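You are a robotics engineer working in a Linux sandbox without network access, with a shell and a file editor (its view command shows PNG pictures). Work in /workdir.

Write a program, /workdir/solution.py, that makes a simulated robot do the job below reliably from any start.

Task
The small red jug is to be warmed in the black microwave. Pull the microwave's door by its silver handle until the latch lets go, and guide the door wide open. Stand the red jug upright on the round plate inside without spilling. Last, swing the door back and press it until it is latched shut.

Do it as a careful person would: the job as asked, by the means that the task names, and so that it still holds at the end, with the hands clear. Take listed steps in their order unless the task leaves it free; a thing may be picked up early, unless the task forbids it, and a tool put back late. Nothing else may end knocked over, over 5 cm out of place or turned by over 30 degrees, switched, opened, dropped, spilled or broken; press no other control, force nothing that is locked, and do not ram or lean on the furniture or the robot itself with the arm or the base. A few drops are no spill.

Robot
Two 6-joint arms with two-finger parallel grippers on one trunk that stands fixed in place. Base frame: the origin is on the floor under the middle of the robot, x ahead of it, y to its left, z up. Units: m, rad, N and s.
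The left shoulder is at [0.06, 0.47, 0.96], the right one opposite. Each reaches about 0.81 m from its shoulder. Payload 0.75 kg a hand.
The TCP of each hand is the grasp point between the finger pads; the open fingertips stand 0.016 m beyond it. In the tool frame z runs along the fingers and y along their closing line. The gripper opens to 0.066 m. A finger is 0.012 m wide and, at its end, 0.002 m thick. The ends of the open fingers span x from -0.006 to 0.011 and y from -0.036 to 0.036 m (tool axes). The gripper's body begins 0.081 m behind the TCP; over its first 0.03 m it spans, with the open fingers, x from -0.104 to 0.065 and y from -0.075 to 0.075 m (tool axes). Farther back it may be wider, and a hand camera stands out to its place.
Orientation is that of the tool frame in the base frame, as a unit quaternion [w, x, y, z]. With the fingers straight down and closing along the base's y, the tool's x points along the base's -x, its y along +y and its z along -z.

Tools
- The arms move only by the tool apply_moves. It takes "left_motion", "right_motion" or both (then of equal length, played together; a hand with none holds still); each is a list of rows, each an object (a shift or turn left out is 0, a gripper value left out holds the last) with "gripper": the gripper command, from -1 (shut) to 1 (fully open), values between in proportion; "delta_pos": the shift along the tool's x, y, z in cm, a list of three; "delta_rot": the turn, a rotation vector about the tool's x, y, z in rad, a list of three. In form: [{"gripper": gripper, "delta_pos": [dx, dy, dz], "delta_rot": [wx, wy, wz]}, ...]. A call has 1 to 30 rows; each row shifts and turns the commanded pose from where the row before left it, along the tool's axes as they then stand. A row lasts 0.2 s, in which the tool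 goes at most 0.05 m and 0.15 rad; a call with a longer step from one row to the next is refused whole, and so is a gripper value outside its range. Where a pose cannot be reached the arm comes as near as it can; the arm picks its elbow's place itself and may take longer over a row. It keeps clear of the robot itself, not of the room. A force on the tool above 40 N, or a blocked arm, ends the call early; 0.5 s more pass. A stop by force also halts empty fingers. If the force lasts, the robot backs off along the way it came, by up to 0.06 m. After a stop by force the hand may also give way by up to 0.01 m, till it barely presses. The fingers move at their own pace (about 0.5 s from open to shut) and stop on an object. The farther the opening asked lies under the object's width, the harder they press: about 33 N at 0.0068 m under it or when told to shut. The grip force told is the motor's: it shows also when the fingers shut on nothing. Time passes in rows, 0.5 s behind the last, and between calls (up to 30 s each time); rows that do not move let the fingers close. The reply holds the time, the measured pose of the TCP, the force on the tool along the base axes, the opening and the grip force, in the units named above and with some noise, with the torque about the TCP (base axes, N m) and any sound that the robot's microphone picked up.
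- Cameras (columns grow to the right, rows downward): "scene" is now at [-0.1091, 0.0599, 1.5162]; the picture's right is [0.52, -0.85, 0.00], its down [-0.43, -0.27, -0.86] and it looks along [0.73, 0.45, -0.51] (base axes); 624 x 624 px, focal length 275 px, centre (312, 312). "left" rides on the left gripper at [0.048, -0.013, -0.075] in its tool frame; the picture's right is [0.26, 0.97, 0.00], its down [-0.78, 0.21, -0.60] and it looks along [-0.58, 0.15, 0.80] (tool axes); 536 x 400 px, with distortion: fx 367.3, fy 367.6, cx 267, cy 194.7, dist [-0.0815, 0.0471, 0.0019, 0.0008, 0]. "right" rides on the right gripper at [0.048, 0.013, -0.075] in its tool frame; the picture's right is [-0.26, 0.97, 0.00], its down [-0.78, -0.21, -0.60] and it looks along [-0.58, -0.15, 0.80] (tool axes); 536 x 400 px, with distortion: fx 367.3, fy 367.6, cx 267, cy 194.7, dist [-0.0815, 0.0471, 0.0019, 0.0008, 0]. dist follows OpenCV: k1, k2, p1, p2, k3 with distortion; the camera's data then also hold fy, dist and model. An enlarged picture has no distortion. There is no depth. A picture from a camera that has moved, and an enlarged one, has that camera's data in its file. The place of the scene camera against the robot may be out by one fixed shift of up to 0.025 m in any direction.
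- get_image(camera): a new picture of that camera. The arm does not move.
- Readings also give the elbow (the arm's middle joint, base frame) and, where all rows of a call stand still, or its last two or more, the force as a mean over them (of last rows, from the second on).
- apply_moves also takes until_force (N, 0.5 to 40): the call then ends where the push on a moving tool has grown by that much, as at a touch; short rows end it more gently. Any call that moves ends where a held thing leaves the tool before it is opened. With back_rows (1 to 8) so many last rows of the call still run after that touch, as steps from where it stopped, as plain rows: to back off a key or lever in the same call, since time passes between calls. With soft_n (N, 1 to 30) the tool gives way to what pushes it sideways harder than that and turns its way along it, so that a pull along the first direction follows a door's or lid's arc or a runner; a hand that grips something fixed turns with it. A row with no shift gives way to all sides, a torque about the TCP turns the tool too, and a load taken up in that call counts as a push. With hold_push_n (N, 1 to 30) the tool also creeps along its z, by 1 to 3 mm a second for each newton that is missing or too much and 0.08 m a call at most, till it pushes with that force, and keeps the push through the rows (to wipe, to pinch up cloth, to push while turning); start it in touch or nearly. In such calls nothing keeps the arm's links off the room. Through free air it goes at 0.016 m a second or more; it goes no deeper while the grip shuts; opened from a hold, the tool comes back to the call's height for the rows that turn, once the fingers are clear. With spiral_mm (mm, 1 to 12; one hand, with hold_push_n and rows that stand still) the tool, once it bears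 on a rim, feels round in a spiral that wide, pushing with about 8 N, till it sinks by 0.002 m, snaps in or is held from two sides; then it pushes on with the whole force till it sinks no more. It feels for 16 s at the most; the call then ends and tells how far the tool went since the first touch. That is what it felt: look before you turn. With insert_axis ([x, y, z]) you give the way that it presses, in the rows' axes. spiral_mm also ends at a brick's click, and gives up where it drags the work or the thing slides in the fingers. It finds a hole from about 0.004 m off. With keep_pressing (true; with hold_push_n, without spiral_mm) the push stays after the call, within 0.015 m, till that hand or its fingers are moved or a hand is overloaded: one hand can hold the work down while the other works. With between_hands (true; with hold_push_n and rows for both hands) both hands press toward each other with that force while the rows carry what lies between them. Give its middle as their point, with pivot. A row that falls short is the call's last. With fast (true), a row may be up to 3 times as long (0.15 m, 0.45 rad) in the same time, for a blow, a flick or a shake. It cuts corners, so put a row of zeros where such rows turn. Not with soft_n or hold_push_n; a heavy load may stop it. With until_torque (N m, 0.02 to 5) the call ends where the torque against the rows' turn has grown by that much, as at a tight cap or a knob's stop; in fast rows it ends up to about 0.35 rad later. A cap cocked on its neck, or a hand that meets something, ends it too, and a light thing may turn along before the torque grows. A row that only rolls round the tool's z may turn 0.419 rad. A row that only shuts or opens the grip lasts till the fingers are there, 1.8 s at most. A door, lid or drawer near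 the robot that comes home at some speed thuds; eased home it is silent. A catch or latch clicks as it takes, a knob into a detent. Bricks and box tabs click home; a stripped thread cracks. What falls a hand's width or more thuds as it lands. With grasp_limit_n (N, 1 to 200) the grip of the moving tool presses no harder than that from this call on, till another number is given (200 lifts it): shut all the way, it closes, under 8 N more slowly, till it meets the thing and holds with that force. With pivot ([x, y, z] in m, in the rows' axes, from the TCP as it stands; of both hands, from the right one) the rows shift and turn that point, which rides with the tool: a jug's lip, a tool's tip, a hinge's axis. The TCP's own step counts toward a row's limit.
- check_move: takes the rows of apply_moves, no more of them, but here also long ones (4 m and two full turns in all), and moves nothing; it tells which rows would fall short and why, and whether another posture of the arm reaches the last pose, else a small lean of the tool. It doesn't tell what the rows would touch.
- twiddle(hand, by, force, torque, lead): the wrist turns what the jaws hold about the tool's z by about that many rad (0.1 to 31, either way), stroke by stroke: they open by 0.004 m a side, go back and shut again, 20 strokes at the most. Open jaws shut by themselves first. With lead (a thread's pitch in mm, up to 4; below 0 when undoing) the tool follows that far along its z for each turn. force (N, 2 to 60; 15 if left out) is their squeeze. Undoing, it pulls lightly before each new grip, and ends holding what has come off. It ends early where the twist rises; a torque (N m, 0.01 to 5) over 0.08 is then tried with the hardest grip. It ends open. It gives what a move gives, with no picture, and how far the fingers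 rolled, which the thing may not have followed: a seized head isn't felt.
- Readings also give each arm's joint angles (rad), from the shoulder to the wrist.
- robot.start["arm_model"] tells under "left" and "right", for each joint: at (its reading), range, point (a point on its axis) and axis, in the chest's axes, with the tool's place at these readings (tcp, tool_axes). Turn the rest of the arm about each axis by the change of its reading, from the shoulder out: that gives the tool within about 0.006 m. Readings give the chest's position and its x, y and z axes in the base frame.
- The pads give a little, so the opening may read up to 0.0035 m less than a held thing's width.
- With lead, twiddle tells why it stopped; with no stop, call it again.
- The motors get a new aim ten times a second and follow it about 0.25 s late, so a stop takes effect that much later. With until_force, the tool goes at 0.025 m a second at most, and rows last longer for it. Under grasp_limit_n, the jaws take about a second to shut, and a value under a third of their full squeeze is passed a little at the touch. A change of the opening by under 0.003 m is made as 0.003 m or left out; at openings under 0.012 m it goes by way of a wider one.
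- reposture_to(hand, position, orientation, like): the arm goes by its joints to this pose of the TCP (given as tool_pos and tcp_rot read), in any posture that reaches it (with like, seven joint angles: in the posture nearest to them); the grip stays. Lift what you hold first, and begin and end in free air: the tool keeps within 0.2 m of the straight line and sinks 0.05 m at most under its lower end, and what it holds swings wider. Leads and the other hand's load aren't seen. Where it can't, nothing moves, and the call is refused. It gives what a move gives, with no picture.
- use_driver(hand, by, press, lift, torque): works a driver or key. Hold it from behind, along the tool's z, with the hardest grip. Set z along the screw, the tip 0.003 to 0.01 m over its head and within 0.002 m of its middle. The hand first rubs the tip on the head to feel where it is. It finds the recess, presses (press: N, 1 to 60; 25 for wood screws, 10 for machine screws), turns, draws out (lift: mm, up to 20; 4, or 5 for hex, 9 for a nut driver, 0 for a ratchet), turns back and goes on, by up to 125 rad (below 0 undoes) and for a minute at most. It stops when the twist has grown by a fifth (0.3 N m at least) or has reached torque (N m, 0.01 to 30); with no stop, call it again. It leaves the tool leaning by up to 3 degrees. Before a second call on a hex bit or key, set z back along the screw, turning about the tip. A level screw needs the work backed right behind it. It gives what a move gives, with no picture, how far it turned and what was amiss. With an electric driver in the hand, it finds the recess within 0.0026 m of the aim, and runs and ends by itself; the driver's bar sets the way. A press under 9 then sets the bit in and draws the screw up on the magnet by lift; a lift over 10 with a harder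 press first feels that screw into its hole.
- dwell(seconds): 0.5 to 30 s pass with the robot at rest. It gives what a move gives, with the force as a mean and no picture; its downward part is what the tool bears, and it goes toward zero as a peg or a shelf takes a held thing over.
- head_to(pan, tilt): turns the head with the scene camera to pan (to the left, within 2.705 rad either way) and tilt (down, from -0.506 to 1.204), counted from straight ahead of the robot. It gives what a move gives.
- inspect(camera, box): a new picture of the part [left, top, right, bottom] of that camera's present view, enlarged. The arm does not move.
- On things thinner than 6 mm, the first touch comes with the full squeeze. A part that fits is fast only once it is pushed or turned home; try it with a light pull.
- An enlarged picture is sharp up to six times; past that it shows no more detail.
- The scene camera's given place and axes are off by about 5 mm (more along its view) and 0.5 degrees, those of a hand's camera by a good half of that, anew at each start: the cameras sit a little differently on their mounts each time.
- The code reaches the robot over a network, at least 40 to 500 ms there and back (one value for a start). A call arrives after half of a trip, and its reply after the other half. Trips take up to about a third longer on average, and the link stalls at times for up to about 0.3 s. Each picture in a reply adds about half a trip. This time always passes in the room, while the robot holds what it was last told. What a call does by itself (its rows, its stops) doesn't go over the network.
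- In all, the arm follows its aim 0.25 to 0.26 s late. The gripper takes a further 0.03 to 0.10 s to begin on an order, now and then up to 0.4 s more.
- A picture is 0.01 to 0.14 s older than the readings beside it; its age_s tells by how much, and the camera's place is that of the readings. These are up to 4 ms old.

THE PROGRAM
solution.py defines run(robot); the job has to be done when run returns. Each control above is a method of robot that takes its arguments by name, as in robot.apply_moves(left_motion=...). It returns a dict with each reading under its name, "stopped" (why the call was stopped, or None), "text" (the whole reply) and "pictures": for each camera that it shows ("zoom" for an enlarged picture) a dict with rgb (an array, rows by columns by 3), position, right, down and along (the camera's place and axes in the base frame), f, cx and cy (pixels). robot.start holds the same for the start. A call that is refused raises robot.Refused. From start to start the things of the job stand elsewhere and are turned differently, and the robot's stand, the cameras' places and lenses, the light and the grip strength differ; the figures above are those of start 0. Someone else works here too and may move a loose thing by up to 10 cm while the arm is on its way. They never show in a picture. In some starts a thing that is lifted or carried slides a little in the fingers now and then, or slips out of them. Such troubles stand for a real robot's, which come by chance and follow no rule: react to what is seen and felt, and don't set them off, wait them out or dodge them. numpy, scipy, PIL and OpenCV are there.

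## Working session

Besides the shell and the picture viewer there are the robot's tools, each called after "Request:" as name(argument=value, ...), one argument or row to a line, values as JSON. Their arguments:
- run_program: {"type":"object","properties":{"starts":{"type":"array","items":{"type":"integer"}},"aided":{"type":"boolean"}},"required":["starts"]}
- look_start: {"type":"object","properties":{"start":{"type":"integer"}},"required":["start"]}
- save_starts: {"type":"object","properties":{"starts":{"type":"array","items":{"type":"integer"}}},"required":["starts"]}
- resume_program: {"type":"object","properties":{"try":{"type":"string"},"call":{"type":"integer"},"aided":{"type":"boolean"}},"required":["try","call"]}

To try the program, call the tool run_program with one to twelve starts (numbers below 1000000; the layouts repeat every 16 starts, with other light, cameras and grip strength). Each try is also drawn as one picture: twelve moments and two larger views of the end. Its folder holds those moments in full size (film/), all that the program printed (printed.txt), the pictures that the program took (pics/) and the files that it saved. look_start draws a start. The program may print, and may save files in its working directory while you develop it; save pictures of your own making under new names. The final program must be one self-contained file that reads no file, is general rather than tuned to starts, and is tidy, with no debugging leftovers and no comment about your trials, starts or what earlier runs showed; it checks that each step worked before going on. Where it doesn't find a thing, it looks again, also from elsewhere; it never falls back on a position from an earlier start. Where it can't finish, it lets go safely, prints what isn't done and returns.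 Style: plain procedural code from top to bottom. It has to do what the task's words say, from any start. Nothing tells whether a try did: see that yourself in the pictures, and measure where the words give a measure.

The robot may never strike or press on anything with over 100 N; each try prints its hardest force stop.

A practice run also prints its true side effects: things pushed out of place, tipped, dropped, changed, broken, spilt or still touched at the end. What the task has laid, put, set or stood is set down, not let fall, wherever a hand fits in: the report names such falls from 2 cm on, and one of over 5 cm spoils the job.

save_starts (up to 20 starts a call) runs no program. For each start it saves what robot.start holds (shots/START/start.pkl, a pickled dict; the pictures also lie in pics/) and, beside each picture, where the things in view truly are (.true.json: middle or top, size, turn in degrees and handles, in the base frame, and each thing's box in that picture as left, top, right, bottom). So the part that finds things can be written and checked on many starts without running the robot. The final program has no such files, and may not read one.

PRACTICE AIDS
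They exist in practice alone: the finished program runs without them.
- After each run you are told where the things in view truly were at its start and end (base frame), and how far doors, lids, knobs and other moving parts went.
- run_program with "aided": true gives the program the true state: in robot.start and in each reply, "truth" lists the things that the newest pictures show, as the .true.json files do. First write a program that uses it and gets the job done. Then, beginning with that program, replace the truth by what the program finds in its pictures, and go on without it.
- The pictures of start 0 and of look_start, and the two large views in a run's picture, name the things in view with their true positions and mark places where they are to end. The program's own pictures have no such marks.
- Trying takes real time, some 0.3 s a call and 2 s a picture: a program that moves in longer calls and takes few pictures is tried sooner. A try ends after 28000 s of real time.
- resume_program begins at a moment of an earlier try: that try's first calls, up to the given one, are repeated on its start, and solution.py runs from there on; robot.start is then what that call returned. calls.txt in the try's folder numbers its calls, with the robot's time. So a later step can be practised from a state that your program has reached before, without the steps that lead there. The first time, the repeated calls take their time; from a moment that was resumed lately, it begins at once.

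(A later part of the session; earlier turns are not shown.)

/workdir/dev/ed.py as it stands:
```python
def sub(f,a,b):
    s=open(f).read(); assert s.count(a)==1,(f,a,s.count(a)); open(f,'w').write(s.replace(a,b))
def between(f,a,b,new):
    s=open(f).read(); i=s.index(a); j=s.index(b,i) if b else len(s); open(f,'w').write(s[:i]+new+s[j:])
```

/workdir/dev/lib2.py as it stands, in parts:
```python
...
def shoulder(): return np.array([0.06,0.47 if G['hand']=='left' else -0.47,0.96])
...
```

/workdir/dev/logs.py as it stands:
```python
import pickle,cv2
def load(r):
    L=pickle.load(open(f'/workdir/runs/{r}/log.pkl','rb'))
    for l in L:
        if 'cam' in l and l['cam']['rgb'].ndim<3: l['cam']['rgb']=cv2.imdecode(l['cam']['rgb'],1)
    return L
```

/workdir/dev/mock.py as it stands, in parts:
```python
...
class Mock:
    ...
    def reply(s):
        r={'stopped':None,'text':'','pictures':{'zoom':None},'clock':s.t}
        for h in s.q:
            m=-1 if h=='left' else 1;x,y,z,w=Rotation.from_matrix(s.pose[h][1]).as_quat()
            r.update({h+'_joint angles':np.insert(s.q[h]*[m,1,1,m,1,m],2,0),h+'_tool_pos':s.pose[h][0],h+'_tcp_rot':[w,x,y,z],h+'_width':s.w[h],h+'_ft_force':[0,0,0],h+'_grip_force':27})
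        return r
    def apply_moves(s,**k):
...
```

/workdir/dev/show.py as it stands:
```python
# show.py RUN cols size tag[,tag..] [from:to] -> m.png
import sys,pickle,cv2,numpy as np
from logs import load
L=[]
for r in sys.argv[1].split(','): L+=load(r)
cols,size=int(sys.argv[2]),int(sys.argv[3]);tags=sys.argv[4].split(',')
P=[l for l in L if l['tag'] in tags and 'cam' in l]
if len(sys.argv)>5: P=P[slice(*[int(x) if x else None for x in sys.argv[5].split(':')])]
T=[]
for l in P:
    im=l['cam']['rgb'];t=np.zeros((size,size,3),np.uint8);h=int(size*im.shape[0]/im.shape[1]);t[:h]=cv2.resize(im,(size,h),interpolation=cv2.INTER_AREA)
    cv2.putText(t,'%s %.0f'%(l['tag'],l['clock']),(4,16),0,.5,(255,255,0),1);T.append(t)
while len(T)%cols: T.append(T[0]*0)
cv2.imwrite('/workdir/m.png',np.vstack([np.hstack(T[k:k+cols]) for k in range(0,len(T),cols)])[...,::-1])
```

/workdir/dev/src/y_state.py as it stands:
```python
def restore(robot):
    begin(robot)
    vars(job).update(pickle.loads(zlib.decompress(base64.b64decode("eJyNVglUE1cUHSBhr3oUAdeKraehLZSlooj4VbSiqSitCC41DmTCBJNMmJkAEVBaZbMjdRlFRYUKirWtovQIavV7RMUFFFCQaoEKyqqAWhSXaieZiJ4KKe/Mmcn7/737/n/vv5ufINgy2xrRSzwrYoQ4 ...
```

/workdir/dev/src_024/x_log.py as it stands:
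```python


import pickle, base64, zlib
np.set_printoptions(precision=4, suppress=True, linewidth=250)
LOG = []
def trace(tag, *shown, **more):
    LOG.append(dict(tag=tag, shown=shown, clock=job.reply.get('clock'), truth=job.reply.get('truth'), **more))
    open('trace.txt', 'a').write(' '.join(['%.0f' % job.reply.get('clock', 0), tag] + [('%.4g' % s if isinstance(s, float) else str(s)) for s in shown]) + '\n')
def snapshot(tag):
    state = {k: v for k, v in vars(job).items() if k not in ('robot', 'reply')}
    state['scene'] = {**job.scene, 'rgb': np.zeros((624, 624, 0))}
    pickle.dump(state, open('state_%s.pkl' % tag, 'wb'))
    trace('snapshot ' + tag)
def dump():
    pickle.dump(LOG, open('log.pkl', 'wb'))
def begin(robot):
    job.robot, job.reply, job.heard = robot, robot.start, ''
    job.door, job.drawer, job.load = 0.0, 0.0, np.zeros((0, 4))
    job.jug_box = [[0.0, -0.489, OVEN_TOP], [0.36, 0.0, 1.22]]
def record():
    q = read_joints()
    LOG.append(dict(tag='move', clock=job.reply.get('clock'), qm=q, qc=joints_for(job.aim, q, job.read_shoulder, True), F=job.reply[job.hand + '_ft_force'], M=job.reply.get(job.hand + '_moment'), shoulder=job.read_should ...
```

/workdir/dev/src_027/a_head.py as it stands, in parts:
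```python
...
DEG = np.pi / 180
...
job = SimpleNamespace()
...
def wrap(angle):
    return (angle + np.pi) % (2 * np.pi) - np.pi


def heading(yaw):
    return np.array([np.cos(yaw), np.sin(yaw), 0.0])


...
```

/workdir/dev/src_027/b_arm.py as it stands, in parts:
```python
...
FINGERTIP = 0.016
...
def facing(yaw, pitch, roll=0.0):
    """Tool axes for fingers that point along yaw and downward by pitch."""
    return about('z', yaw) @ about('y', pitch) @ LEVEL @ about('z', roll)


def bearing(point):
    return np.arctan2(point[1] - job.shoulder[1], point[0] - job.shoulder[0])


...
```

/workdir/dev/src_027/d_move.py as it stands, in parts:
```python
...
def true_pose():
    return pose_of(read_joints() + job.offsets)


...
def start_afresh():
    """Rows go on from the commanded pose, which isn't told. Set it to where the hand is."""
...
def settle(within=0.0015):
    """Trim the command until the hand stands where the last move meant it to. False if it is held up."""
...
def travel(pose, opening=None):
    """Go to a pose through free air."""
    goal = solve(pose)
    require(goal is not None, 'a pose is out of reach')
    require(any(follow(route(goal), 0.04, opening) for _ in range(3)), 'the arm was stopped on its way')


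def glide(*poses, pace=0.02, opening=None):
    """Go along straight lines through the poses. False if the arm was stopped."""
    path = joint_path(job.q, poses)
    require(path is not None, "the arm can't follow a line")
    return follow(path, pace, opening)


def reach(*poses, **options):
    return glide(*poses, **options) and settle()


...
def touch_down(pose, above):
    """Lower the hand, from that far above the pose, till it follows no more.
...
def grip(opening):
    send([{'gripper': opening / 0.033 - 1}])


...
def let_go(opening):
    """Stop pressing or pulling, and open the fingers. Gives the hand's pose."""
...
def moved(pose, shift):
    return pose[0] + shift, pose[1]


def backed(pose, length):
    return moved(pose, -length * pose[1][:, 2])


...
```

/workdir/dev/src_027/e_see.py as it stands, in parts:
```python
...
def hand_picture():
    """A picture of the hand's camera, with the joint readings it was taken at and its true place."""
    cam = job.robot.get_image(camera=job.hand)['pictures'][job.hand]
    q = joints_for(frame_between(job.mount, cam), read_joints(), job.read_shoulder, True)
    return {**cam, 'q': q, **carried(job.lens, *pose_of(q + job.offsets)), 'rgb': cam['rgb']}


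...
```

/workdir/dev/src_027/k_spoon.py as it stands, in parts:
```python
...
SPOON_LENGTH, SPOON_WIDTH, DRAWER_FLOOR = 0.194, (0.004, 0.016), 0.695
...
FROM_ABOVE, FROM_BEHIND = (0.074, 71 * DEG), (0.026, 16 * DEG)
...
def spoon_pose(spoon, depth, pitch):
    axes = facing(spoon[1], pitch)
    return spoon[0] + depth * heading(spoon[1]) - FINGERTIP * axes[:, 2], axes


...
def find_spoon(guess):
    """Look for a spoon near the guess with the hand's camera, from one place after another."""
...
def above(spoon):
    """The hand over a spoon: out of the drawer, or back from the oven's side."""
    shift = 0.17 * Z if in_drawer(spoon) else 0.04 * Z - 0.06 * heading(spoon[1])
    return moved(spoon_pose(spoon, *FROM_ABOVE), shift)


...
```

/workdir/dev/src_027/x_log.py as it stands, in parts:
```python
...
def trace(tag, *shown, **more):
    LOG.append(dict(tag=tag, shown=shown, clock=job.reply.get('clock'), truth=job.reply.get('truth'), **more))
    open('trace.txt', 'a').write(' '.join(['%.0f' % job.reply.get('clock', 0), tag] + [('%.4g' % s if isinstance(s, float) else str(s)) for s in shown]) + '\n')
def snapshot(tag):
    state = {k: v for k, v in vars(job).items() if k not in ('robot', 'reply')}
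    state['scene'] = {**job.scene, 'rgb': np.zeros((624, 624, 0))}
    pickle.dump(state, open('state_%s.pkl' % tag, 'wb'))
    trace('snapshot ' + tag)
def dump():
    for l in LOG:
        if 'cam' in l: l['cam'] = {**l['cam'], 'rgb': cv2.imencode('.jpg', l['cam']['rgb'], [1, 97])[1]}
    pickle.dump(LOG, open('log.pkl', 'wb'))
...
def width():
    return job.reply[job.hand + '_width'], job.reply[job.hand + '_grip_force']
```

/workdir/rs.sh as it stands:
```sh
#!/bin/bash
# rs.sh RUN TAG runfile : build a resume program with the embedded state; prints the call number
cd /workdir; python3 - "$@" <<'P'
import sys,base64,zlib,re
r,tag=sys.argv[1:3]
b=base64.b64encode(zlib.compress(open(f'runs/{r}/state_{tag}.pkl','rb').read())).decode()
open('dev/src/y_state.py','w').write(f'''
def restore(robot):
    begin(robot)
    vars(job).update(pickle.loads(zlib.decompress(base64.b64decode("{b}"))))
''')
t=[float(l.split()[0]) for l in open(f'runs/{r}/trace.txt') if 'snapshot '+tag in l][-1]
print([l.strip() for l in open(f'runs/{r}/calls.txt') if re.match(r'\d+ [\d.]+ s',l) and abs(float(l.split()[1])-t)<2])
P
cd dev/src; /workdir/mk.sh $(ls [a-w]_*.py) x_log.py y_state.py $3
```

View /workdir/m.png

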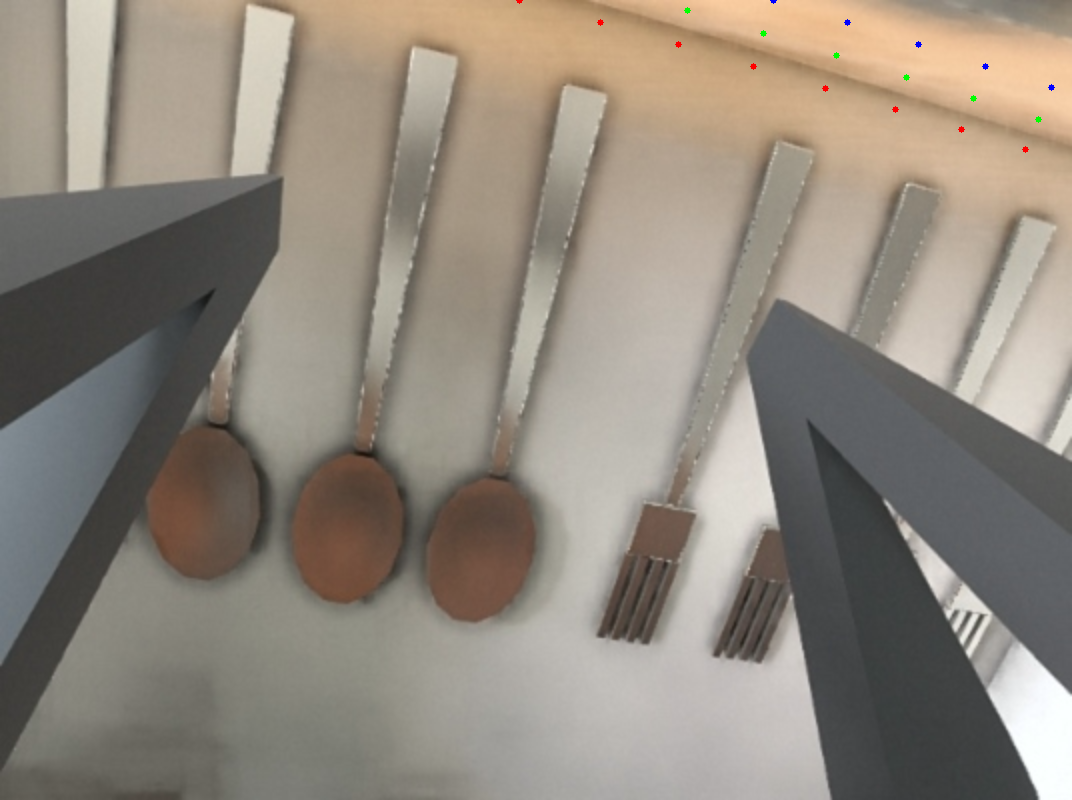

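```bash
cd /workdir/dev/src; cat > e14.py <<'E'
def arc_pose(spoon, rise):
    tip = spoon[0] + SPOON_LENGTH * heading(spoon[1])
    yaw = spoon[1] + wrap(bearing(tip) - spoon[1]) * min(rise / 35, 1)
    axes = facing(yaw, np.interp(rise, [0, 10, 20, 50], [102, 100, 88, 46]) * DEG)
    return tip - 0.173 * facing(yaw, rise * DEG)[:, 2] - 0.0002 * rise * heading(yaw) - FINGERTIP * axes[:, 2], axes
def squeeze(force):
    job.reply = job.robot.apply_moves(**{job.hand + '_motion': [{'gripper': -1}]}, grasp_limit_n=force)
def tell(tag):
    r = job.robot.get_image(camera='left')
    t = [(x['centre'], x['yaw'], x['tilt'], x['foot_top_z']) for x in r['truth'] if 'spoon' in x['name'] and abs(x['centre'][1] - job.spoon_y) < .025]
    print(tag, job.reply['clock'], width(), true_pose()[0], job.stopped, t)
    trace('tell', tag, cam=r['pictures']['left'])
def run(robot):
    restore(robot)
    try:
        start_afresh()
        spoon = job.spoon_home
        job.spoon_y = spoon[0][1] + 0.47 - job.shoulder[1]
        for force in (1.5, 3):
            pose = arc_pose(spoon, 0)
            travel(moved(pose, 0.17 * Z), 0.03)
            reach(moved(pose, 0.03 * Z), moved(pose, 0.012 * Z))
            touch_down(pose, 0.006)
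            squeeze(force)
            tell('gripped')
            for rise in (10, 20, 30, 40, 50):
                glide(*[arc_pose(spoon, r) for r in np.linspace(rise - 10, rise, 4)[1:]], pace=0.008)
                tell(rise)
            squeeze(200)
            tell('tight')
            glide(backed(arc_pose(spoon, 50), 0.05))
            tell('lifted')
            reach(arc_pose(spoon, 50))
            squeeze(force)
            tell('loose')
            for rise in (30, 10, 3):
                glide(*[arc_pose(spoon, r) for r in np.linspace(rise + 7, rise, 4)], pace=0.008)
                tell(rise)
            touch_down(pose, 0.006)
            tell('down')
            let_go(0.03)
            glide(moved(pose, 0.03 * Z), moved(pose, 0.17 * Z))
            tell('left')
            spoon = find_spoon(spoon)
    finally:
        dump()
E
cd /workdir; ./rs.sh 027_start54 drawer e14.py
```

```text
['57 106.2 s apply_moves', '58 106.5 s get_image']
```

Request:
resume_program(
  try="027_start54",
  call=58,
  aided=true,
)

```text
start 54: the program ran to its end; ended at 233 s after 95 calls; force stops 0; side effects: sideboard drawer1 was changed; picture: runs/033_start54/film.png
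truly, at the start (base frame, m): microwave door middle [0.646, 0.436, 1.011], turned to 0.0 degrees (shut 0.0, open 100.0); starter culture jug middle [0.779, 0.248, 1.183], turned -148.0 degrees; microwave time dial middle [0.621, 0.192, 1.017], turned to -0.0 degrees (shut 0.0, open 330.0)
truly, at the end (base frame, m): microwave door middle [0.445, 0.615, 1.011], turned to 91.9 degrees (shut 0.0, open 100.0); starter culture jug middle [0.779, 0.248, 1.183], turned -148.0 degrees; microwave plate top [0.826, 0.428, 0.912], turned -90.0 degrees; first sideboard drawer middle [0.514, 0.39, 0.721], slid to 0.2351 (shut 0.0, open 0.32); spoon middle [0.471, 0.372, 0.698], turned 1.0 degrees; spoon middle [0.494, 0.326, 0.698], turned 0.0 degrees; fork middle [0.494, 0.441, 0.696], turned -1.0 degrees; spoon middle [0.494, 0.276, 0.698], turned -1.0 degrees; fork middle [0.495, 0.49, 0.696], turned 0.0 degrees; spoon middle [0.496, 0.229, 0.698], turned 1.0 degrees; fork middle [0.495, 0.537, 0.696], turned 0.0 degrees; microwave stop button middle [0.63, 0.214, 0.909], slid to -0.0 (shut 0.0, open 0.002); fork middle [0.495, 0.584, 0.696], turned -1.0 degrees; microwave start button middle [0.63, 0.17, 0.909], slid to -0.0 (shut 0.0, open 0.002); microwave time dial middle [0.621, 0.192, 1.017], turned to -0.0 degrees (shut 0.0, open 330.0); microwave turntable middle [0.826, 0.428, 0.908], turned to 0.0 degrees (shut 0.0, open 90.0)
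truly, parts that move: microwave door turns from 0 (shut) to 100 (open) degrees: 0 at the start, 0 to 91.9 on the way, 91.9 at the end; microwave time dial turns from 0 (shut) to 330 (open) degrees: -0 at the start, -0 to -0 on the way, -0 at the end; microwave stop button slides from 0 (shut) to 2 (open) mm: -0 at the start, -0 to -0 on the way, -0 at the end; microwave start button slides from 0 (shut) to 2 (open) mm: -0 at the start, -0 to -0 on the way, -0 at the end; microwave turntable turns from 0 (shut) to 90 (open) degrees: 0 at the start, 0 to 0 on the way, 0 at the end; rice cooker heat dial turns from 210 (shut) to 0 (open) degrees: 210 at the start, 210 to 210 on the way, 210 at the end; second sideboard drawer slides from 0 (shut) to 320 (open) mm: 0 at the start, 0 to 0 on the way, 0 at the end; first sideboard drawer slides from 0 (shut) to 320 (open) mm: 0 at the start, 0 to 235.3 on the way, 235.1 at the end
1.0, 0, [0.695, 0.702])]
30 133.6 (0.0, 6.0) [-0.2002 -0.2265  0.7961] None [([0.494, 0.373, 0.698], 1.0, 0, [0.695, 0.702])]
40 136.5 (0.0, 6.2) [-0.187  -0.2232  0.8196] None [([0.494, 0.373, 0.698], 1.0, 0, [0.695, 0.702])]
50 139.3 (0.0, 6.0) [-0.1717 -0.224   0.8379] None [([0.494, 0.373, 0.698], 1.0, 0, [0.695, 0.702])]
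tight 140.6 (0.0, 6.1) [-0.172 -0.224  0.838] None [([0.494, 0.373, 0.698], 1.0, 0, [0.695, 0.702])]
lifted 142.3 (0.0, 5.8) [-0.2047 -0.2179  0.8725] None [([0.494, 0.373, 0.698], 1.0, 0, [0.695, 0.702])]
loose 146.0 (0.0, 6.3) [-0.169  -0.2243  0.8396] None [([0.494, 0.373, 0.698], 1.0, 0, [0.695, 0.702])]
30 151.6 (0.0, 6.0) [-0.1985 -0.2255  0.797 ] None [([0.494, 0.373, 0.698], 1.0, 0, [0.695, 0.702])]
10 157.1 (0.0, 7.0) [-0.2077 -0.2422  0.7415] None [([0.494, 0.373, 0.698], 1.0, 0, [0.695, 0.702])]
3 158.8 (0.0, 5.7) [-0.2075 -0.2498  0.7202] None [([0.494, 0.373, 0.698], 1.0, 0, [0.695, 0.702])]
down 163.1 (0.0, 5.6) [-0.2056 -0.2533  0.7125] None [([0.495, 0.373, 0.698], 1.0, 0, [0.695, 0.702])]
left 168.5 (0.0299, 0.1) [-0.2106 -0.253   0.8801] None [([0.495, 0.373, 0.698], 1.0, 0, [0.695, 0.702])]
gripped 184.6 (0.0112, 3.8) [-0.2071 -0.2535  0.7098] None [([0.47, 0.371, 0.698], 2.0, 0, [0.695, 0.702])]
10 188.5 (0.0, 19.4) [-0.209  -0.2455  0.731 ] stopped in row 8 (left hand): the held thing left the tool; the commanded pose is now the measured one [([0.47, 0.373, 0.698], 1.0, 0, [0.695, 0.702])]
20 192.2 (0.0, 19.0) [-0.2057 -0.2338  0.77  ] None [([0.47, 0.373, 0.698], 1.0, 0, [0.695, 0.702])]
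30 195.1 (0.0, 19.2) [-0.1983 -0.2243  0.7972] None [([0.47, 0.373, 0.698], 1.0, 0, [0.695, 0.702])]
40 197.9 (0.0, 18.7) [-0.1857 -0.2217  0.8183] None [([0.47, 0.373, 0.698], 1.0, 0, [0.695, 0.702])]
50 200.8 (0.0, 19.1) [-0.1697 -0.2236  0.8386] None []
tight 202.1 (0.0, 19.4) [-0.17   -0.2236  0.8384] None []
lifted 203.8 (0.0, 19.0) [-0.2036 -0.2187  0.8742] None []
loose 208.8 (0.0, 18.7) [-0.1683 -0.2254  0.8391] None []
30 214.2 (0.0, 19.1) [-0.1979 -0.2247  0.7957] None [([0.47, 0.373, 0.698], 1.0, 0, [0.695, 0.702])]
10 219.7 (0.0, 19.3) [-0.2075 -0.2419  0.7402] None [([0.47, 0.373, 0.698], 1.0, 0, [0.695, 0.702])]
3 221.8 (0.0, 18.8) [-0.2067 -0.2489  0.7191] None [([0.47, 0.373, 0.698], 1.0, 0, [0.695, 0.702])]
down 226.0 (0.0, 19.5) [-0.205  -0.2525  0.7124] None [([0.47, 0.373, 0.698], 1.0, 0, [0.695, 0.702])]
left 231.3 (0.0299, 0.0) [-0.2086 -0.2528  0.8808] None [([0.471, 0.372, 0.698], 1.0, 0, [0.695, 0.702])]
```

```bash
cd /workdir; head -4 runs/033_start54/printed.txt; grep -E "down|cut|spoon" runs/033_start54/trace.txt | cut -c1-140 | head -40; cd dev; python3 show.py 033_start54 4 400 "tell" 0:2; cp ../m.png ../m1.png;  python3 show.py 033_start54 4 400 "tell" 14:16; python3 -c "
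import cv2,numpy as np
a,b=cv2.imread('../m1.png'),cv2.imread('../m.png');cv2.imwrite('../m.png',np.hstack([a[:300,:800],b[:300,:800]]))"
```

```text
gripped 124.2 (0.0273, 1.0) [-0.2092 -0.2519  0.7097] None [([0.494, 0.373, 0.698], 1.0, 0, [0.695, 0.702])]
10 127.3 (0.0, 5.6) [-0.2094 -0.2439  0.7404] None [([0.494, 0.373, 0.698], 1.0, 0, [0.695, 0.702])]
20 130.8 (0.0, 5.8) [-0.2073 -0.2354  0.7691] None [([0.494, 0.373, 0.698], 1.0, 0, [0.695, 0.702])]
30 133.6 (0.0, 6.0) [-0.2002 -0.2265  0.7961] None [([0.494, 0.373, 0.698], 1.0, 0, [0.695, 0.702])]
116 down 3 [-0.9649 -0.7558  3.7968] [-7.5, 1.9, 5.7]
116 down 0 [-0.0736 -0.7802  0.6981] [-8.4, 1.7, 5.7]
118 down -3 [-0.2737 -0.7912 -0.7026] [-9.5, 3.4, 9.9]
118 down -6 [ 0.0289 -0.8916 -0.8011] [-9.8, 2.6, 14.7]
161 down 3 [ 3.3506 -1.3101  3.2382] [-8.2, 2.8, 6.1]
162 down 0 [ 3.7511 -1.5179  2.0387] [-15.7, 4.6, 12.3]
163 down -3 [ 4.0514 -1.6184  1.8392] [-11.1, 3.9, 16.5]
163 tell down
170 spoon 0.50745225 [-0.2327 -0.2531  0.695 ] 1.5
179 down 3 [-1.1895 -0.027   5.5952] [-5.9, 1.0, 6.1]
180 down 0 [-1.7815 -0.1484  2.0927] [-6.4, 1.0, 5.5]
181 down -3 [-2.4837  0.4532 -0.6181] [-12.4, 2.5, 9.6]
182 down -6 [-2.2915  0.3462 -0.7173] [-14.0, 3.2, 15.2]
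188 cut stopped in row 8 (left hand): the held thing left the tool; the commanded pose is now the measured one ['stopped in row 8 (left hand
224 down 3 [2.2282 0.4183 2.2281] [-11.7, 3.9, 8.1]
225 down 0 [2.6296 0.3067 1.9337] [-13.0, 3.2, 13.4]
226 down -3 [3.4305 0.0075 1.7352] [-16.3, 4.8, 20.3]
226 tell down
233 spoon 0.4673796 [-0.2557 -0.2524  0.695 ] 1.5
```

View /workdir/m.png

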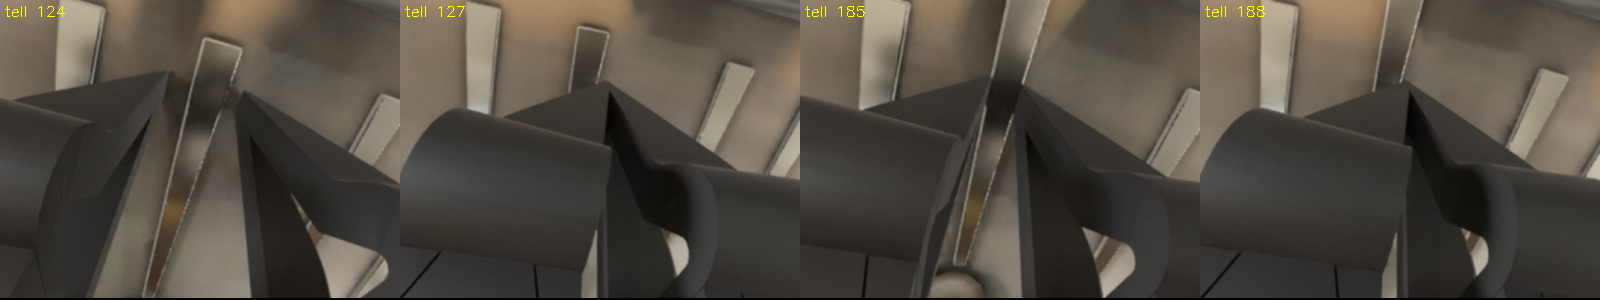

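```bash
cd /workdir/dev/src; cat > e14.py <<'E'
def tell(tag):
    r = job.robot.get_image(camera='left')
    t = [(x['centre'], x['yaw'], x['tilt'], x['foot_top_z']) for x in r['truth'] if 'spoon' in x['name'] and (abs(x['centre'][1] - job.spoon_y) < .025 or x['centre'][2] > .705)]
    print(tag, round(job.reply['clock']), width(), true_pose()[0].round(3), job.stopped and job.stopped[:50], t)
    trace('tell', tag, cam=r['pictures']['left'])
def run(robot):
    restore(robot)
    try:
        start_afresh()
        spoon = job.spoon_home
        job.spoon_y = spoon[0][1] + 0.47 - job.shoulder[1]
        for depth, pitch in ((0.024, 100), (0.032, 90)):
            pose = spoon_pose(spoon, depth, pitch * DEG)
            travel(moved(pose, 0.17 * Z), 0.03)
            reach(moved(pose, 0.03 * Z), moved(pose, 0.012 * Z))
            touch_down(pose, 0.006)
            grip(0)
            tell('gripped')
            g0 = spoon[0] + depth * heading(spoon[1])
            way = []
            for dx, dz, p in ((0, .03, pitch), (0.005, .07, pitch), (.01, .11, pitch), (.015, .125, pitch - 10), (.02, .14, 75), (.02, .155, 60), (.02, .17, 45), (.02, .18, 32), (.02, .185, 20)):
                g = g0 + [dx, 0, dz]
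                yaw = spoon[1] + wrap(bearing(g) - spoon[1]) * min(dz / .12, 1)
                axes = facing(yaw, p * DEG)
                way.append((g - FINGERTIP * axes[:, 2], axes))
                glide(way[-1], pace=0.01)
                tell((dz, p))
                if width()[0] < 0.004:
                    break
            else:
                glide(backed(way[-1], 0.06))
                tell('out')
                return
            let_go(0.03)
            glide(moved(pose, 0.17 * Z))
            spoon = find_spoon(spoon)
    finally:
        dump()
E
cd /workdir; ./rs.sh 027_start54 drawer e14.py
```

```text
['57 106.2 s apply_moves', '58 106.5 s get_image']
```

Request:
resume_program(
  try="027_start54",
  call=58,
  aided=true,
)

```text
start 54: the program crashed; ended at 153 s after 40 calls; force stops 0; side effects: sideboard drawer1 was changed; best spoon was dropped, not set down; picture: runs/034_start54/film.png
truly, at the start (base frame, m): microwave door middle [0.646, 0.436, 1.011], turned to 0.0 degrees (shut 0.0, open 100.0); starter culture jug middle [0.779, 0.248, 1.183], turned -148.0 degrees; microwave time dial middle [0.621, 0.192, 1.017], turned to -0.0 degrees (shut 0.0, open 330.0)
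truly, at the end (base frame, m): microwave door middle [0.445, 0.615, 1.011], turned to 91.9 degrees (shut 0.0, open 100.0); starter culture jug middle [0.779, 0.248, 1.183], turned -148.0 degrees; microwave plate top [0.826, 0.428, 0.912], turned -90.0 degrees; first sideboard drawer middle [0.514, 0.39, 0.721], slid to 0.2353 (shut 0.0, open 0.32); spoon middle [0.49, 0.332, 0.698], turned -9.0 degrees; spoon middle [0.5, 0.386, 0.698], turned -23.0 degrees; spoon middle [0.494, 0.276, 0.698], turned -1.0 degrees; fork middle [0.494, 0.441, 0.696], turned -1.0 degrees; spoon middle [0.495, 0.229, 0.698], turned 1.0 degrees; fork middle [0.495, 0.49, 0.696], turned 0.0 degrees; microwave stop button middle [0.63, 0.214, 0.909], slid to -0.0 (shut 0.0, open 0.002); fork middle [0.495, 0.537, 0.696], turned 0.0 degrees; microwave start button middle [0.63, 0.17, 0.909], slid to -0.0 (shut 0.0, open 0.002); fork middle [0.495, 0.584, 0.696], turned -1.0 degrees; microwave time dial middle [0.621, 0.192, 1.017], turned to -0.0 degrees (shut 0.0, open 330.0); microwave turntable middle [0.826, 0.428, 0.908], turned to 0.0 degrees (shut 0.0, open 90.0)
truly, parts that move: microwave door turns from 0 (shut) to 100 (open) degrees: 0 at the start, 0 to 91.9 on the way, 91.9 at the end; microwave time dial turns from 0 (shut) to 330 (open) degrees: -0 at the start, -0 to -0 on the way, -0 at the end; first sideboard drawer slides from 0 (shut) to 320 (open) mm: 235.3 at the start, 235.3 to 235.3 on the way, 235.3 at the end; microwave stop button slides from 0 (shut) to 2 (open) mm: -0 at the start, -0 to -0 on the way, -0 at the end; microwave start button slides from 0 (shut) to 2 (open) mm: -0 at the start, -0 to -0 on the way, -0 at the end; microwave turntable turns from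 0 (shut) to 90 (open) degrees: 0 at the start, 0 to 0 on the way, 0 at the end; first sideboard door turns from 0 (shut) to 92 (open) degrees: 0 at the start, 0 to 0 on the way, 0 at the end
gripped 120 (0.0114, 33.0) [-0.206 -0.253  0.71 ] None [([0.494, 0.372, 0.699], 1.0, 1, [0.695, 0.702])]
(0.03, 100) 122 (0.0114, 32.9) [-0.209 -0.252  0.74 ] None [([0.49, 0.368, 0.729], -2.0, 1, [0.724, 0.733])]
(0.07, 100) 124 (0.0114, 33.3) [-0.204 -0.252  0.78 ] None [([0.495, 0.361, 0.768], -8.0, 1, [0.763, 0.773])]
(0.11, 100) 126 (0.0114, 32.6) [-0.201 -0.253  0.82 ] None [([0.498, 0.354, 0.808], -13.0, 1, [0.803, 0.813])]
(0.125, 90) 128 (0.012, 33.4) [-0.197 -0.253  0.836] None [([0.483, 0.359, 0.768], -14.0, 44, [0.698, 0.838])]
(0.14, 75) 130 (0.0117, 32.5) [-0.196 -0.251  0.85 ] None [([0.497, 0.356, 0.791], -14.0, 34, [0.733, 0.848])]
(0.155, 60) 133 (0.0117, 33.0) [-0.201 -0.251  0.862] None [([0.5, 0.354, 0.809], -14.0, 28, [0.76, 0.858])]
(0.17, 45) 135 (0.0117, 33.0) [-0.204 -0.249  0.875] None [([0.506, 0.354, 0.834], -14.0, 19, [0.798, 0.869])]
(0.18, 32) 138 (0.0117, 32.8) [-0.206 -0.248  0.882] None [([0.507, 0.353, 0.842], -14.0, 20, [0.806, 0.878])]
(0.185, 20) 141 (0.0, 24.9) [-0.208 -0.247  0.883] stopped in row 6 (left hand): the held thing left  [([0.5, 0.386, 0.698], -23.0, 0, [0.695, 0.702])]
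Traceback (most recent call last):
  File "solution.py", line 1438, in run
    spoon = find_spoon(spoon)
  File "solution.py", line 1145, in find_spoon
    require(False, "no spoon was found")
    ~~~~~~~^^^^^^^^^^^^^^^^^^^^^^^^^^^^^
  File "solution.py", line 21, in require
    raise RuntimeError(trouble)
RuntimeError: no spoon was found
```

```bash
cd /workdir/dev/src; cat > e14.py <<'E'
def tell(tag):
    r = job.robot.get_image(camera='left')
    off = np.r_[job.shoulder[:2] - [.06, .47], 0]
    t = [((x['centre'] + off).round(3), x['yaw'], x['tilt'], x['foot_top_z']) for x in r['truth'] if 'spoon' in x['name'] and (abs(x['centre'][1] - job.spoon_y) < .025 or x['centre'][2] > .705)]
    print(tag, round(job.reply['clock']), width(), (true_pose()[0] + FINGERTIP * true_pose()[1][:, 2]).round(3), job.stopped and job.stopped[:50], t, job.q[3:5].round(2))
    trace('tell', tag, cam=hand_picture())
def tips(x, y, z, pitch, yaw=0.0):
    axes = facing(yaw, pitch * DEG)
    return np.array([x, y, z]) - FINGERTIP * axes[:, 2], axes
def run(robot):
    restore(robot)
    try:
        start_afresh()
        spoon = job.spoon_home
        job.spoon_y = spoon[0][1] + 0.47 - job.shoulder[1]
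        y, D = spoon[0][1], job.drawer
        pose = spoon_pose(spoon, *FROM_ABOVE)
        travel(above(spoon), 0.03)
        reach(moved(pose, 0.03 * Z), moved(pose, 0.012 * Z))
        touch_down(pose, 0.006)
        grip(0)
        tell('gripped')
        for x, z, p in ((.06, .745, 80), (.045, .79, 100), (.008, .812, 118), (-.012, .808, 131)):
            glide(tips(x - D, y, z, p), pace=0.012)
            tell((x, z, p))
        reach(tips(-.026 - D, y, .799, 131), pace=0.005)
        tell('leaning')
        let_go(0.03)
        tell('let go')
        glide(tips(-.02 - D, y, .86, 131), tips(.0 - D, y, .89, 125))
        tell('clear')
        job.robot.dwell(seconds=10)
        tell('later')
        g = np.array([-.038 - D - .016, y, .843])
        glide(tips(g[0] + .04, y, g[2] + .07, 90), tips(g[0] + .03, y, g[2] + .025, 56), opening=0.034)
        settle(0.003)
        tell('over')
        reach(tips(*g, 56), pace=0.008)
        tell('at')
        grip(0)
        tell('axial')
        glide(tips(g[0] + .01, y, g[2] + .05, 56), tips(g[0] + .05, y, g[2] + .2, 50))
        tell('up')
        snapshot('axial')
        def arc(rise):
            axes = facing(0.0, np.interp(rise, [0, 10, 20, 56], [100, 99, 90, 54]) * DEG)
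            return np.array([.205 - D, y, DRAWER_FLOOR + .002]) - 0.183 * facing(0.0, rise * DEG)[:, 2] - 0.0003 * rise * X - 0.005 * axes[:, 2], axes
        glide(backed(arc(56), 0.1))
        for rise in (56, 45, 30, 15, 5):
            glide(arc(rise + 5), arc(rise), pace=0.01)
            tell(rise)
        touch_down(arc(2), 0.006)
        tell('down')
        rest = let_go(0.03)
        glide(moved(rest, 0.03 * Z), moved(rest, 0.17 * Z))
        tell('left')
    finally:
        dump()
E
cd /workdir; ./rs.sh 027_start54 drawer e14.py
```

```text
['57 106.2 s apply_moves', '58 106.5 s get_image']
```

Request:
resume_program(
  try="027_start54",
  call=58,
  aided=true,
)

```text
start 54: the program ran to its end; ended at 204 s after 86 calls; force stops 0; side effects: best spoon was pushed out of place; sideboard drawer1 was changed; picture: runs/035_start54/film.png
truly, at the start (base frame, m): microwave door middle [0.646, 0.436, 1.011], turned to 0.0 degrees (shut 0.0, open 100.0); starter culture jug middle [0.779, 0.248, 1.183], turned -148.0 degrees; microwave time dial middle [0.621, 0.192, 1.017], turned to -0.0 degrees (shut 0.0, open 330.0)
truly, at the end (base frame, m): microwave door middle [0.445, 0.615, 1.011], turned to 91.9 degrees (shut 0.0, open 100.0); starter culture jug middle [0.779, 0.248, 1.183], turned -148.0 degrees; microwave plate top [0.826, 0.428, 0.912], turned -90.0 degrees; spoon middle [0.39, 0.302, 0.701], turned 83.0 degrees; first sideboard drawer middle [0.514, 0.39, 0.721], slid to 0.2354 (shut 0.0, open 0.32); spoon middle [0.494, 0.326, 0.698], turned 0.0 degrees; fork middle [0.494, 0.441, 0.696], turned -1.0 degrees; spoon middle [0.494, 0.276, 0.698], turned -1.0 degrees; fork middle [0.495, 0.49,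 0.696], turned 0.0 degrees; spoon middle [0.495, 0.229, 0.698], turned 1.0 degrees; microwave stop button middle [0.63, 0.214, 0.909], slid to -0.0 (shut 0.0, open 0.002); fork middle [0.495, 0.537, 0.696], turned 0.0 degrees; microwave start button middle [0.63, 0.17, 0.909], slid to -0.0 (shut 0.0, open 0.002); microwave time dial middle [0.621, 0.192, 1.017], turned to -0.0 degrees (shut 0.0, open 330.0); fork middle [0.495, 0.584, 0.696], turned -1.0 degrees; microwave turntable middle [0.826, 0.428, 0.908], turned to 0.0 degrees (shut 0.0, open 90.0)
truly, parts that move: microwave door turns from 0 (shut) to 100 (open) degrees: 0 at the start, 0 to 91.9 on the way, 91.9 at the end; microwave time dial turns from 0 (shut) to 330 (open) degrees: -0 at the start, -0 to -0 on the way, -0 at the end; first sideboard drawer slides from 0 (shut) to 320 (open) mm: 235.3 at the start, 235.2 to 235.4 on the way, 235.4 at the end; microwave stop button slides from 0 (shut) to 2 (open) mm: -0 at the start, -0 to -0 on the way, -0 at the end; microwave start button slides from 0 (shut) to 2 (open) mm: -0 at the start, -0 to -0 on the way, -0 at the end; microwave turntable turns from 0 (shut) to 90 (open) degrees: 0 at the start, 0 to 0 on the way, 0 at the end; first sideboard door turns from 0 (shut) to 92 (open) degrees: 0 at the start, 0 to 0 on the way, 0 at the end
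gripped 120 (0.0086, 33.1) [-0.16  -0.251  0.697] None [(array([-0.14 , -0.252,  0.698]), 1.0, 0, [0.695, 0.702])] [0.6  0.17]
(0.06, 0.745, 80) 122 (0.0088, 32.9) [-0.178 -0.253  0.744] None [(array([-0.159, -0.255,  0.743]), 0.0, 8, [0.726, 0.76])] [0.1  0.49]
(0.045, 0.79, 100) 126 (0.0088, 32.9) [-0.191 -0.253  0.792] None [(array([-0.174, -0.255,  0.783]), 0.0, 28, [0.734, 0.832])] [-0.04  1.06]
(0.008, 0.812, 118) 129 (0.0086, 33.5) [-0.228 -0.253  0.813] None [(array([-0.215, -0.255,  0.798]), 0.0, 46, [0.727, 0.87])] [-0.1   1.43]
(-0.012, 0.808, 131) 132 (0.0088, 32.2) [-0.249 -0.253  0.809] None [(array([-0.239, -0.255,  0.791]), -1.0, 59, [0.707, 0.876])] [-0.13  1.64]
leaning 139 (0.0086, 32.7) [-0.26  -0.252  0.8  ] None [(array([-0.252, -0.254,  0.783]), -1.0, 67, [0.692, 0.874])] [-0.14  1.58]
let go 142 (0.0296, 0.0) [-0.26  -0.252  0.8  ] None [(array([-0.252, -0.254,  0.783]), 0.0, 67, [0.692, 0.874])] [-0.13  1.58]
clear 145 (0.0296, 0.0) [-0.242 -0.252  0.887] None [(array([-0.252, -0.254,  0.783]), 0.0, 67, [0.692, 0.874])] [-0.12  1.75]
later 145 (0.0296, 0.0) [-0.242 -0.252  0.887] None [(array([-0.252, -0.254,  0.783]), 0.0, 67, [0.692, 0.874])] [-0.12  1.75]
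over 163 (0.0338, 0.0) [-0.263 -0.25   0.867] None [(array([-0.252, -0.254,  0.783]), 0.0, 67, [0.692, 0.874])] [0.86 0.34]
at 170 (0.0338, 0.1) [-0.291 -0.252  0.843] None [(array([-0.252, -0.254,  0.783]), 0.0, 67, [0.692, 0.874])] [1.21 0.31]
axial 172 (0.0, 26.0) [-0.29  -0.253  0.844] None [(array([-0.252, -0.254,  0.783]), 0.0, 67, [0.692, 0.874])] [1.21 0.31]
up 176 (0.0, 25.8) [-0.24  -0.254  1.044] None [(array([-0.251, -0.255,  0.784]), 0.0, 70, [0.689, 0.878])] [0.4  0.82]
56 182 (0.0, 26.0) [-0.142 -0.252  0.847] None [(array([-0.251, -0.255,  0.784]), 0.0, 70, [0.689, 0.878])] [0.99 0.22]
45 185 (0.0, 25.7) [-0.168 -0.256  0.816] None [(array([-0.251, -0.255,  0.784]), 0.0, 70, [0.689, 0.878])] [0.39 0.34]
30 188 (0.0, 25.6) [-0.194 -0.257  0.778] None [(array([-0.251, -0.255,  0.784]), 0.0, 70, [0.689, 0.878])] [0.09 0.54]
15 191 (0.0, 25.4) [-0.212 -0.257  0.732] None [(array([-0.251, -0.255,  0.784]), 0.0, 70, [0.689, 0.878])] [-0.03  0.74]
5 193 (0.0, 25.6) [-0.217 -0.256  0.702] None [(array([-0.254, -0.255,  0.786]), 18.0, 77, [0.688, 0.883])] [-0.06  0.78]
down 197 (0.0, 25.7) [-0.216 -0.256  0.694] None [(array([-0.255, -0.256,  0.786]), 21.0, 76, [0.689, 0.882])] [-0.06  0.77]
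left 203 (0.0299, 0.0) [-0.216 -0.256  0.866] None [] [-0.05  1.22]
```

```bash
cd /workdir/dev/src; PYTHONPATH=.. python3 - <<'E'
from ed import *
sub('e14.py',"(.008, .812, 118), (-.012, .808, 131))","(.02, .812, 118), (-.006, .81, 131))")
sub('e14.py',"tips(-.026 - D, y, .799, 131)","tips(-.0126 - D, y, .8, 131)")
sub('e14.py',"glide(tips(-.02 - D, y, .86, 131)","glide(tips(-.008 - D, y, .86, 131)")
sub('e14.py',"np.array([-.038 - D - .016, y, .843])","np.array([-.0463 - D, y, .839])")
sub('e14.py',"        job.robot.dwell(seconds=10)\n        tell('later')\n","")
s=open('e14.py').read().replace(', 56)',', 53)');open('e14.py','w').write(s)
E
cd /workdir; ./rs.sh 027_start54 drawer e14.py
```

```text
['57 106.2 s apply_moves', '58 106.5 s get_image']
```

Request:
resume_program(
  try="027_start54",
  call=58,
  aided=true,
)

```text
start 54: the program ran to its end; ended at 191 s after 80 calls; force stops 0; side effects: sideboard drawer1 was changed; picture: runs/036_start54/film.png
truly, at the start (base frame, m): microwave door middle [0.646, 0.436, 1.011], turned to 0.0 degrees (shut 0.0, open 100.0); starter culture jug middle [0.779, 0.248, 1.183], turned -148.0 degrees; microwave time dial middle [0.621, 0.192, 1.017], turned to -0.0 degrees (shut 0.0, open 330.0)
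truly, at the end (base frame, m): microwave door middle [0.445, 0.615, 1.011], turned to 91.9 degrees (shut 0.0, open 100.0); starter culture jug middle [0.779, 0.248, 1.183], turned -148.0 degrees; microwave plate top [0.826, 0.428, 0.912], turned -90.0 degrees; first sideboard drawer middle [0.513, 0.39, 0.721], slid to 0.2355 (shut 0.0, open 0.32); spoon middle [0.494, 0.326, 0.698], turned 0.0 degrees; spoon middle [0.505, 0.373, 0.698], turned 0.0 degrees; fork middle [0.494, 0.441, 0.696], turned -1.0 degrees; spoon middle [0.494, 0.276, 0.698], turned -1.0 degrees; fork middle [0.495, 0.49, 0.696], turned 0.0 degrees; spoon middle [0.495, 0.229, 0.698], turned 1.0 degrees; fork middle [0.495, 0.537, 0.696], turned 0.0 degrees; microwave stop button middle [0.63, 0.214, 0.909], slid to -0.0 (shut 0.0, open 0.002); microwave start button middle [0.63, 0.17, 0.909], slid to -0.0 (shut 0.0, open 0.002); fork middle [0.494, 0.584, 0.696], turned -1.0 degrees; microwave time dial middle [0.621, 0.192, 1.017], turned to -0.0 degrees (shut 0.0, open 330.0); microwave turntable middle [0.826, 0.428, 0.908], turned to 0.0 degrees (shut 0.0, open 90.0)
truly, parts that move: microwave door turns from 0 (shut) to 100 (open) degrees: 0 at the start, 0 to 91.9 on the way, 91.9 at the end; microwave time dial turns from 0 (shut) to 330 (open) degrees: -0 at the start, -0 to -0 on the way, -0 at the end; first sideboard drawer slides from 0 (shut) to 320 (open) mm: 235.3 at the start, 235.2 to 235.5 on the way, 235.5 at the end; microwave stop button slides from 0 (shut) to 2 (open) mm: -0 at the start, -0 to -0 on the way, -0 at the end; microwave start button slides from 0 (shut) to 2 (open) mm: -0 at the start, -0 to -0 on the way, -0 at the end; microwave turntable turns from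 0 (shut) to 90 (open) degrees: 0 at the start, 0 to 0 on the way, 0 at the end; first sideboard door turns from 0 (shut) to 92 (open) degrees: 0 at the start, 0 to 0 on the way, 0 at the end
gripped 120 (0.0086, 33.1) [-0.158 -0.25   0.697] None [(array([-0.139, -0.252,  0.699]), 1.0, 0, [0.695, 0.702])] [0.6  0.17]
(0.06, 0.745, 80) 122 (0.0086, 33.5) [-0.177 -0.253  0.744] None [(array([-0.159, -0.256,  0.744]), -1.0, 8, [0.726, 0.762])] [0.1  0.49]
(0.045, 0.79, 100) 126 (0.0086, 32.9) [-0.191 -0.253  0.791] None [(array([-0.175, -0.256,  0.783]), -1.0, 28, [0.734, 0.833])] [-0.04  1.06]
(0.02, 0.812, 118) 129 (0.0086, 32.9) [-0.215 -0.253  0.813] None [(array([-0.203, -0.255,  0.8  ]), -1.0, 46, [0.727, 0.872])] [-0.1   1.46]
(-0.006, 0.81, 131) 132 (0.0086, 33.5) [-0.232 -0.254  0.823] None [(array([-0.222, -0.256,  0.808]), -1.0, 56, [0.726, 0.89])] [-0.13  1.66]
leaning 141 (0.0086, 32.8) [-0.249 -0.251  0.803] None [(array([-0.241, -0.254,  0.787]), 0.0, 62, [0.7, 0.874])] [-0.13  1.62]
let go 144 (0.0296, 0.1) [-0.249 -0.252  0.803] None [(array([-0.244, -0.254,  0.778]), 0.0, 60, [0.691, 0.864])] [-0.13  1.62]
clear 146 (0.0296, 0.1) [-0.236 -0.252  0.892] None [(array([-0.244, -0.254,  0.778]), 0.0, 60, [0.691, 0.864])] [-0.12  1.75]
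over 152 (0.0338, 0.0) [-0.251 -0.252  0.861] None [(array([-0.244, -0.254,  0.778]), 0.0, 60, [0.691, 0.864])] [1.16 0.3 ]
at 156 (0.0338, 0.0) [-0.283 -0.252  0.838] None [(array([-0.244, -0.254,  0.778]), 0.0, 60, [0.691, 0.864])] [1.55 0.31]
axial 157 (0.0117, 32.8) [-0.283 -0.252  0.838] None [(array([-0.244, -0.254,  0.778]), 0.0, 60, [0.692, 0.864])] [1.55 0.31]
up 161 (0.0117, 33.1) [-0.237 -0.248  1.036] None [(array([-0.194, -0.251,  0.978]), 0.0, 57, [0.895, 1.062])] [0.4  0.79]
56 168 (0.0117, 32.6) [-0.141 -0.253  0.85 ] None [(array([-0.102, -0.256,  0.789]), 0.0, 60, [0.704, 0.875])] [0.99 0.22]
45 171 (0.0112, 33.6) [-0.172 -0.251  0.814] None [(array([-0.117, -0.254,  0.765]), -1.0, 48, [0.69, 0.84])] [0.39 0.34]
30 174 (0.0112, 32.7) [-0.198 -0.252  0.777] None [(array([-0.126, -0.254,  0.745]), -1.0, 33, [0.689, 0.801])] [0.09 0.54]
15 176 (0.0109, 33.8) [-0.214 -0.252  0.735] None [(array([-0.131, -0.255,  0.723]), 0.0, 18, [0.69, 0.756])] [-0.03  0.74]
5 179 (0.0104, 32.6) [-0.218 -0.252  0.704] None [(array([-0.131, -0.254,  0.709]), 0.0, 8, [0.693, 0.726])] [-0.06  0.78]
down 184 (0.0109, 33.0) [-0.216 -0.251  0.694] None [(array([-0.128, -0.253,  0.705]), 0.0, 5, [0.694, 0.717])] [-0.06  0.76]
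left 190 (0.0304, 0.0) [-0.219 -0.251  0.866] None [(array([-0.129, -0.252,  0.698]), 0.0, 0, [0.695, 0.702])] [-0.05  1.21]
```

```bash
cd /workdir/dev; python3 show.py 036_start54 4 400 "tell" 5:17; python3 -c "
import cv2,numpy as np
a=cv2.imread('../m.png');cv2.imwrite('../m.png',np.vstack([a[k:k+300] for k in (0,400,800)]))"
```

```text
(no output)
```

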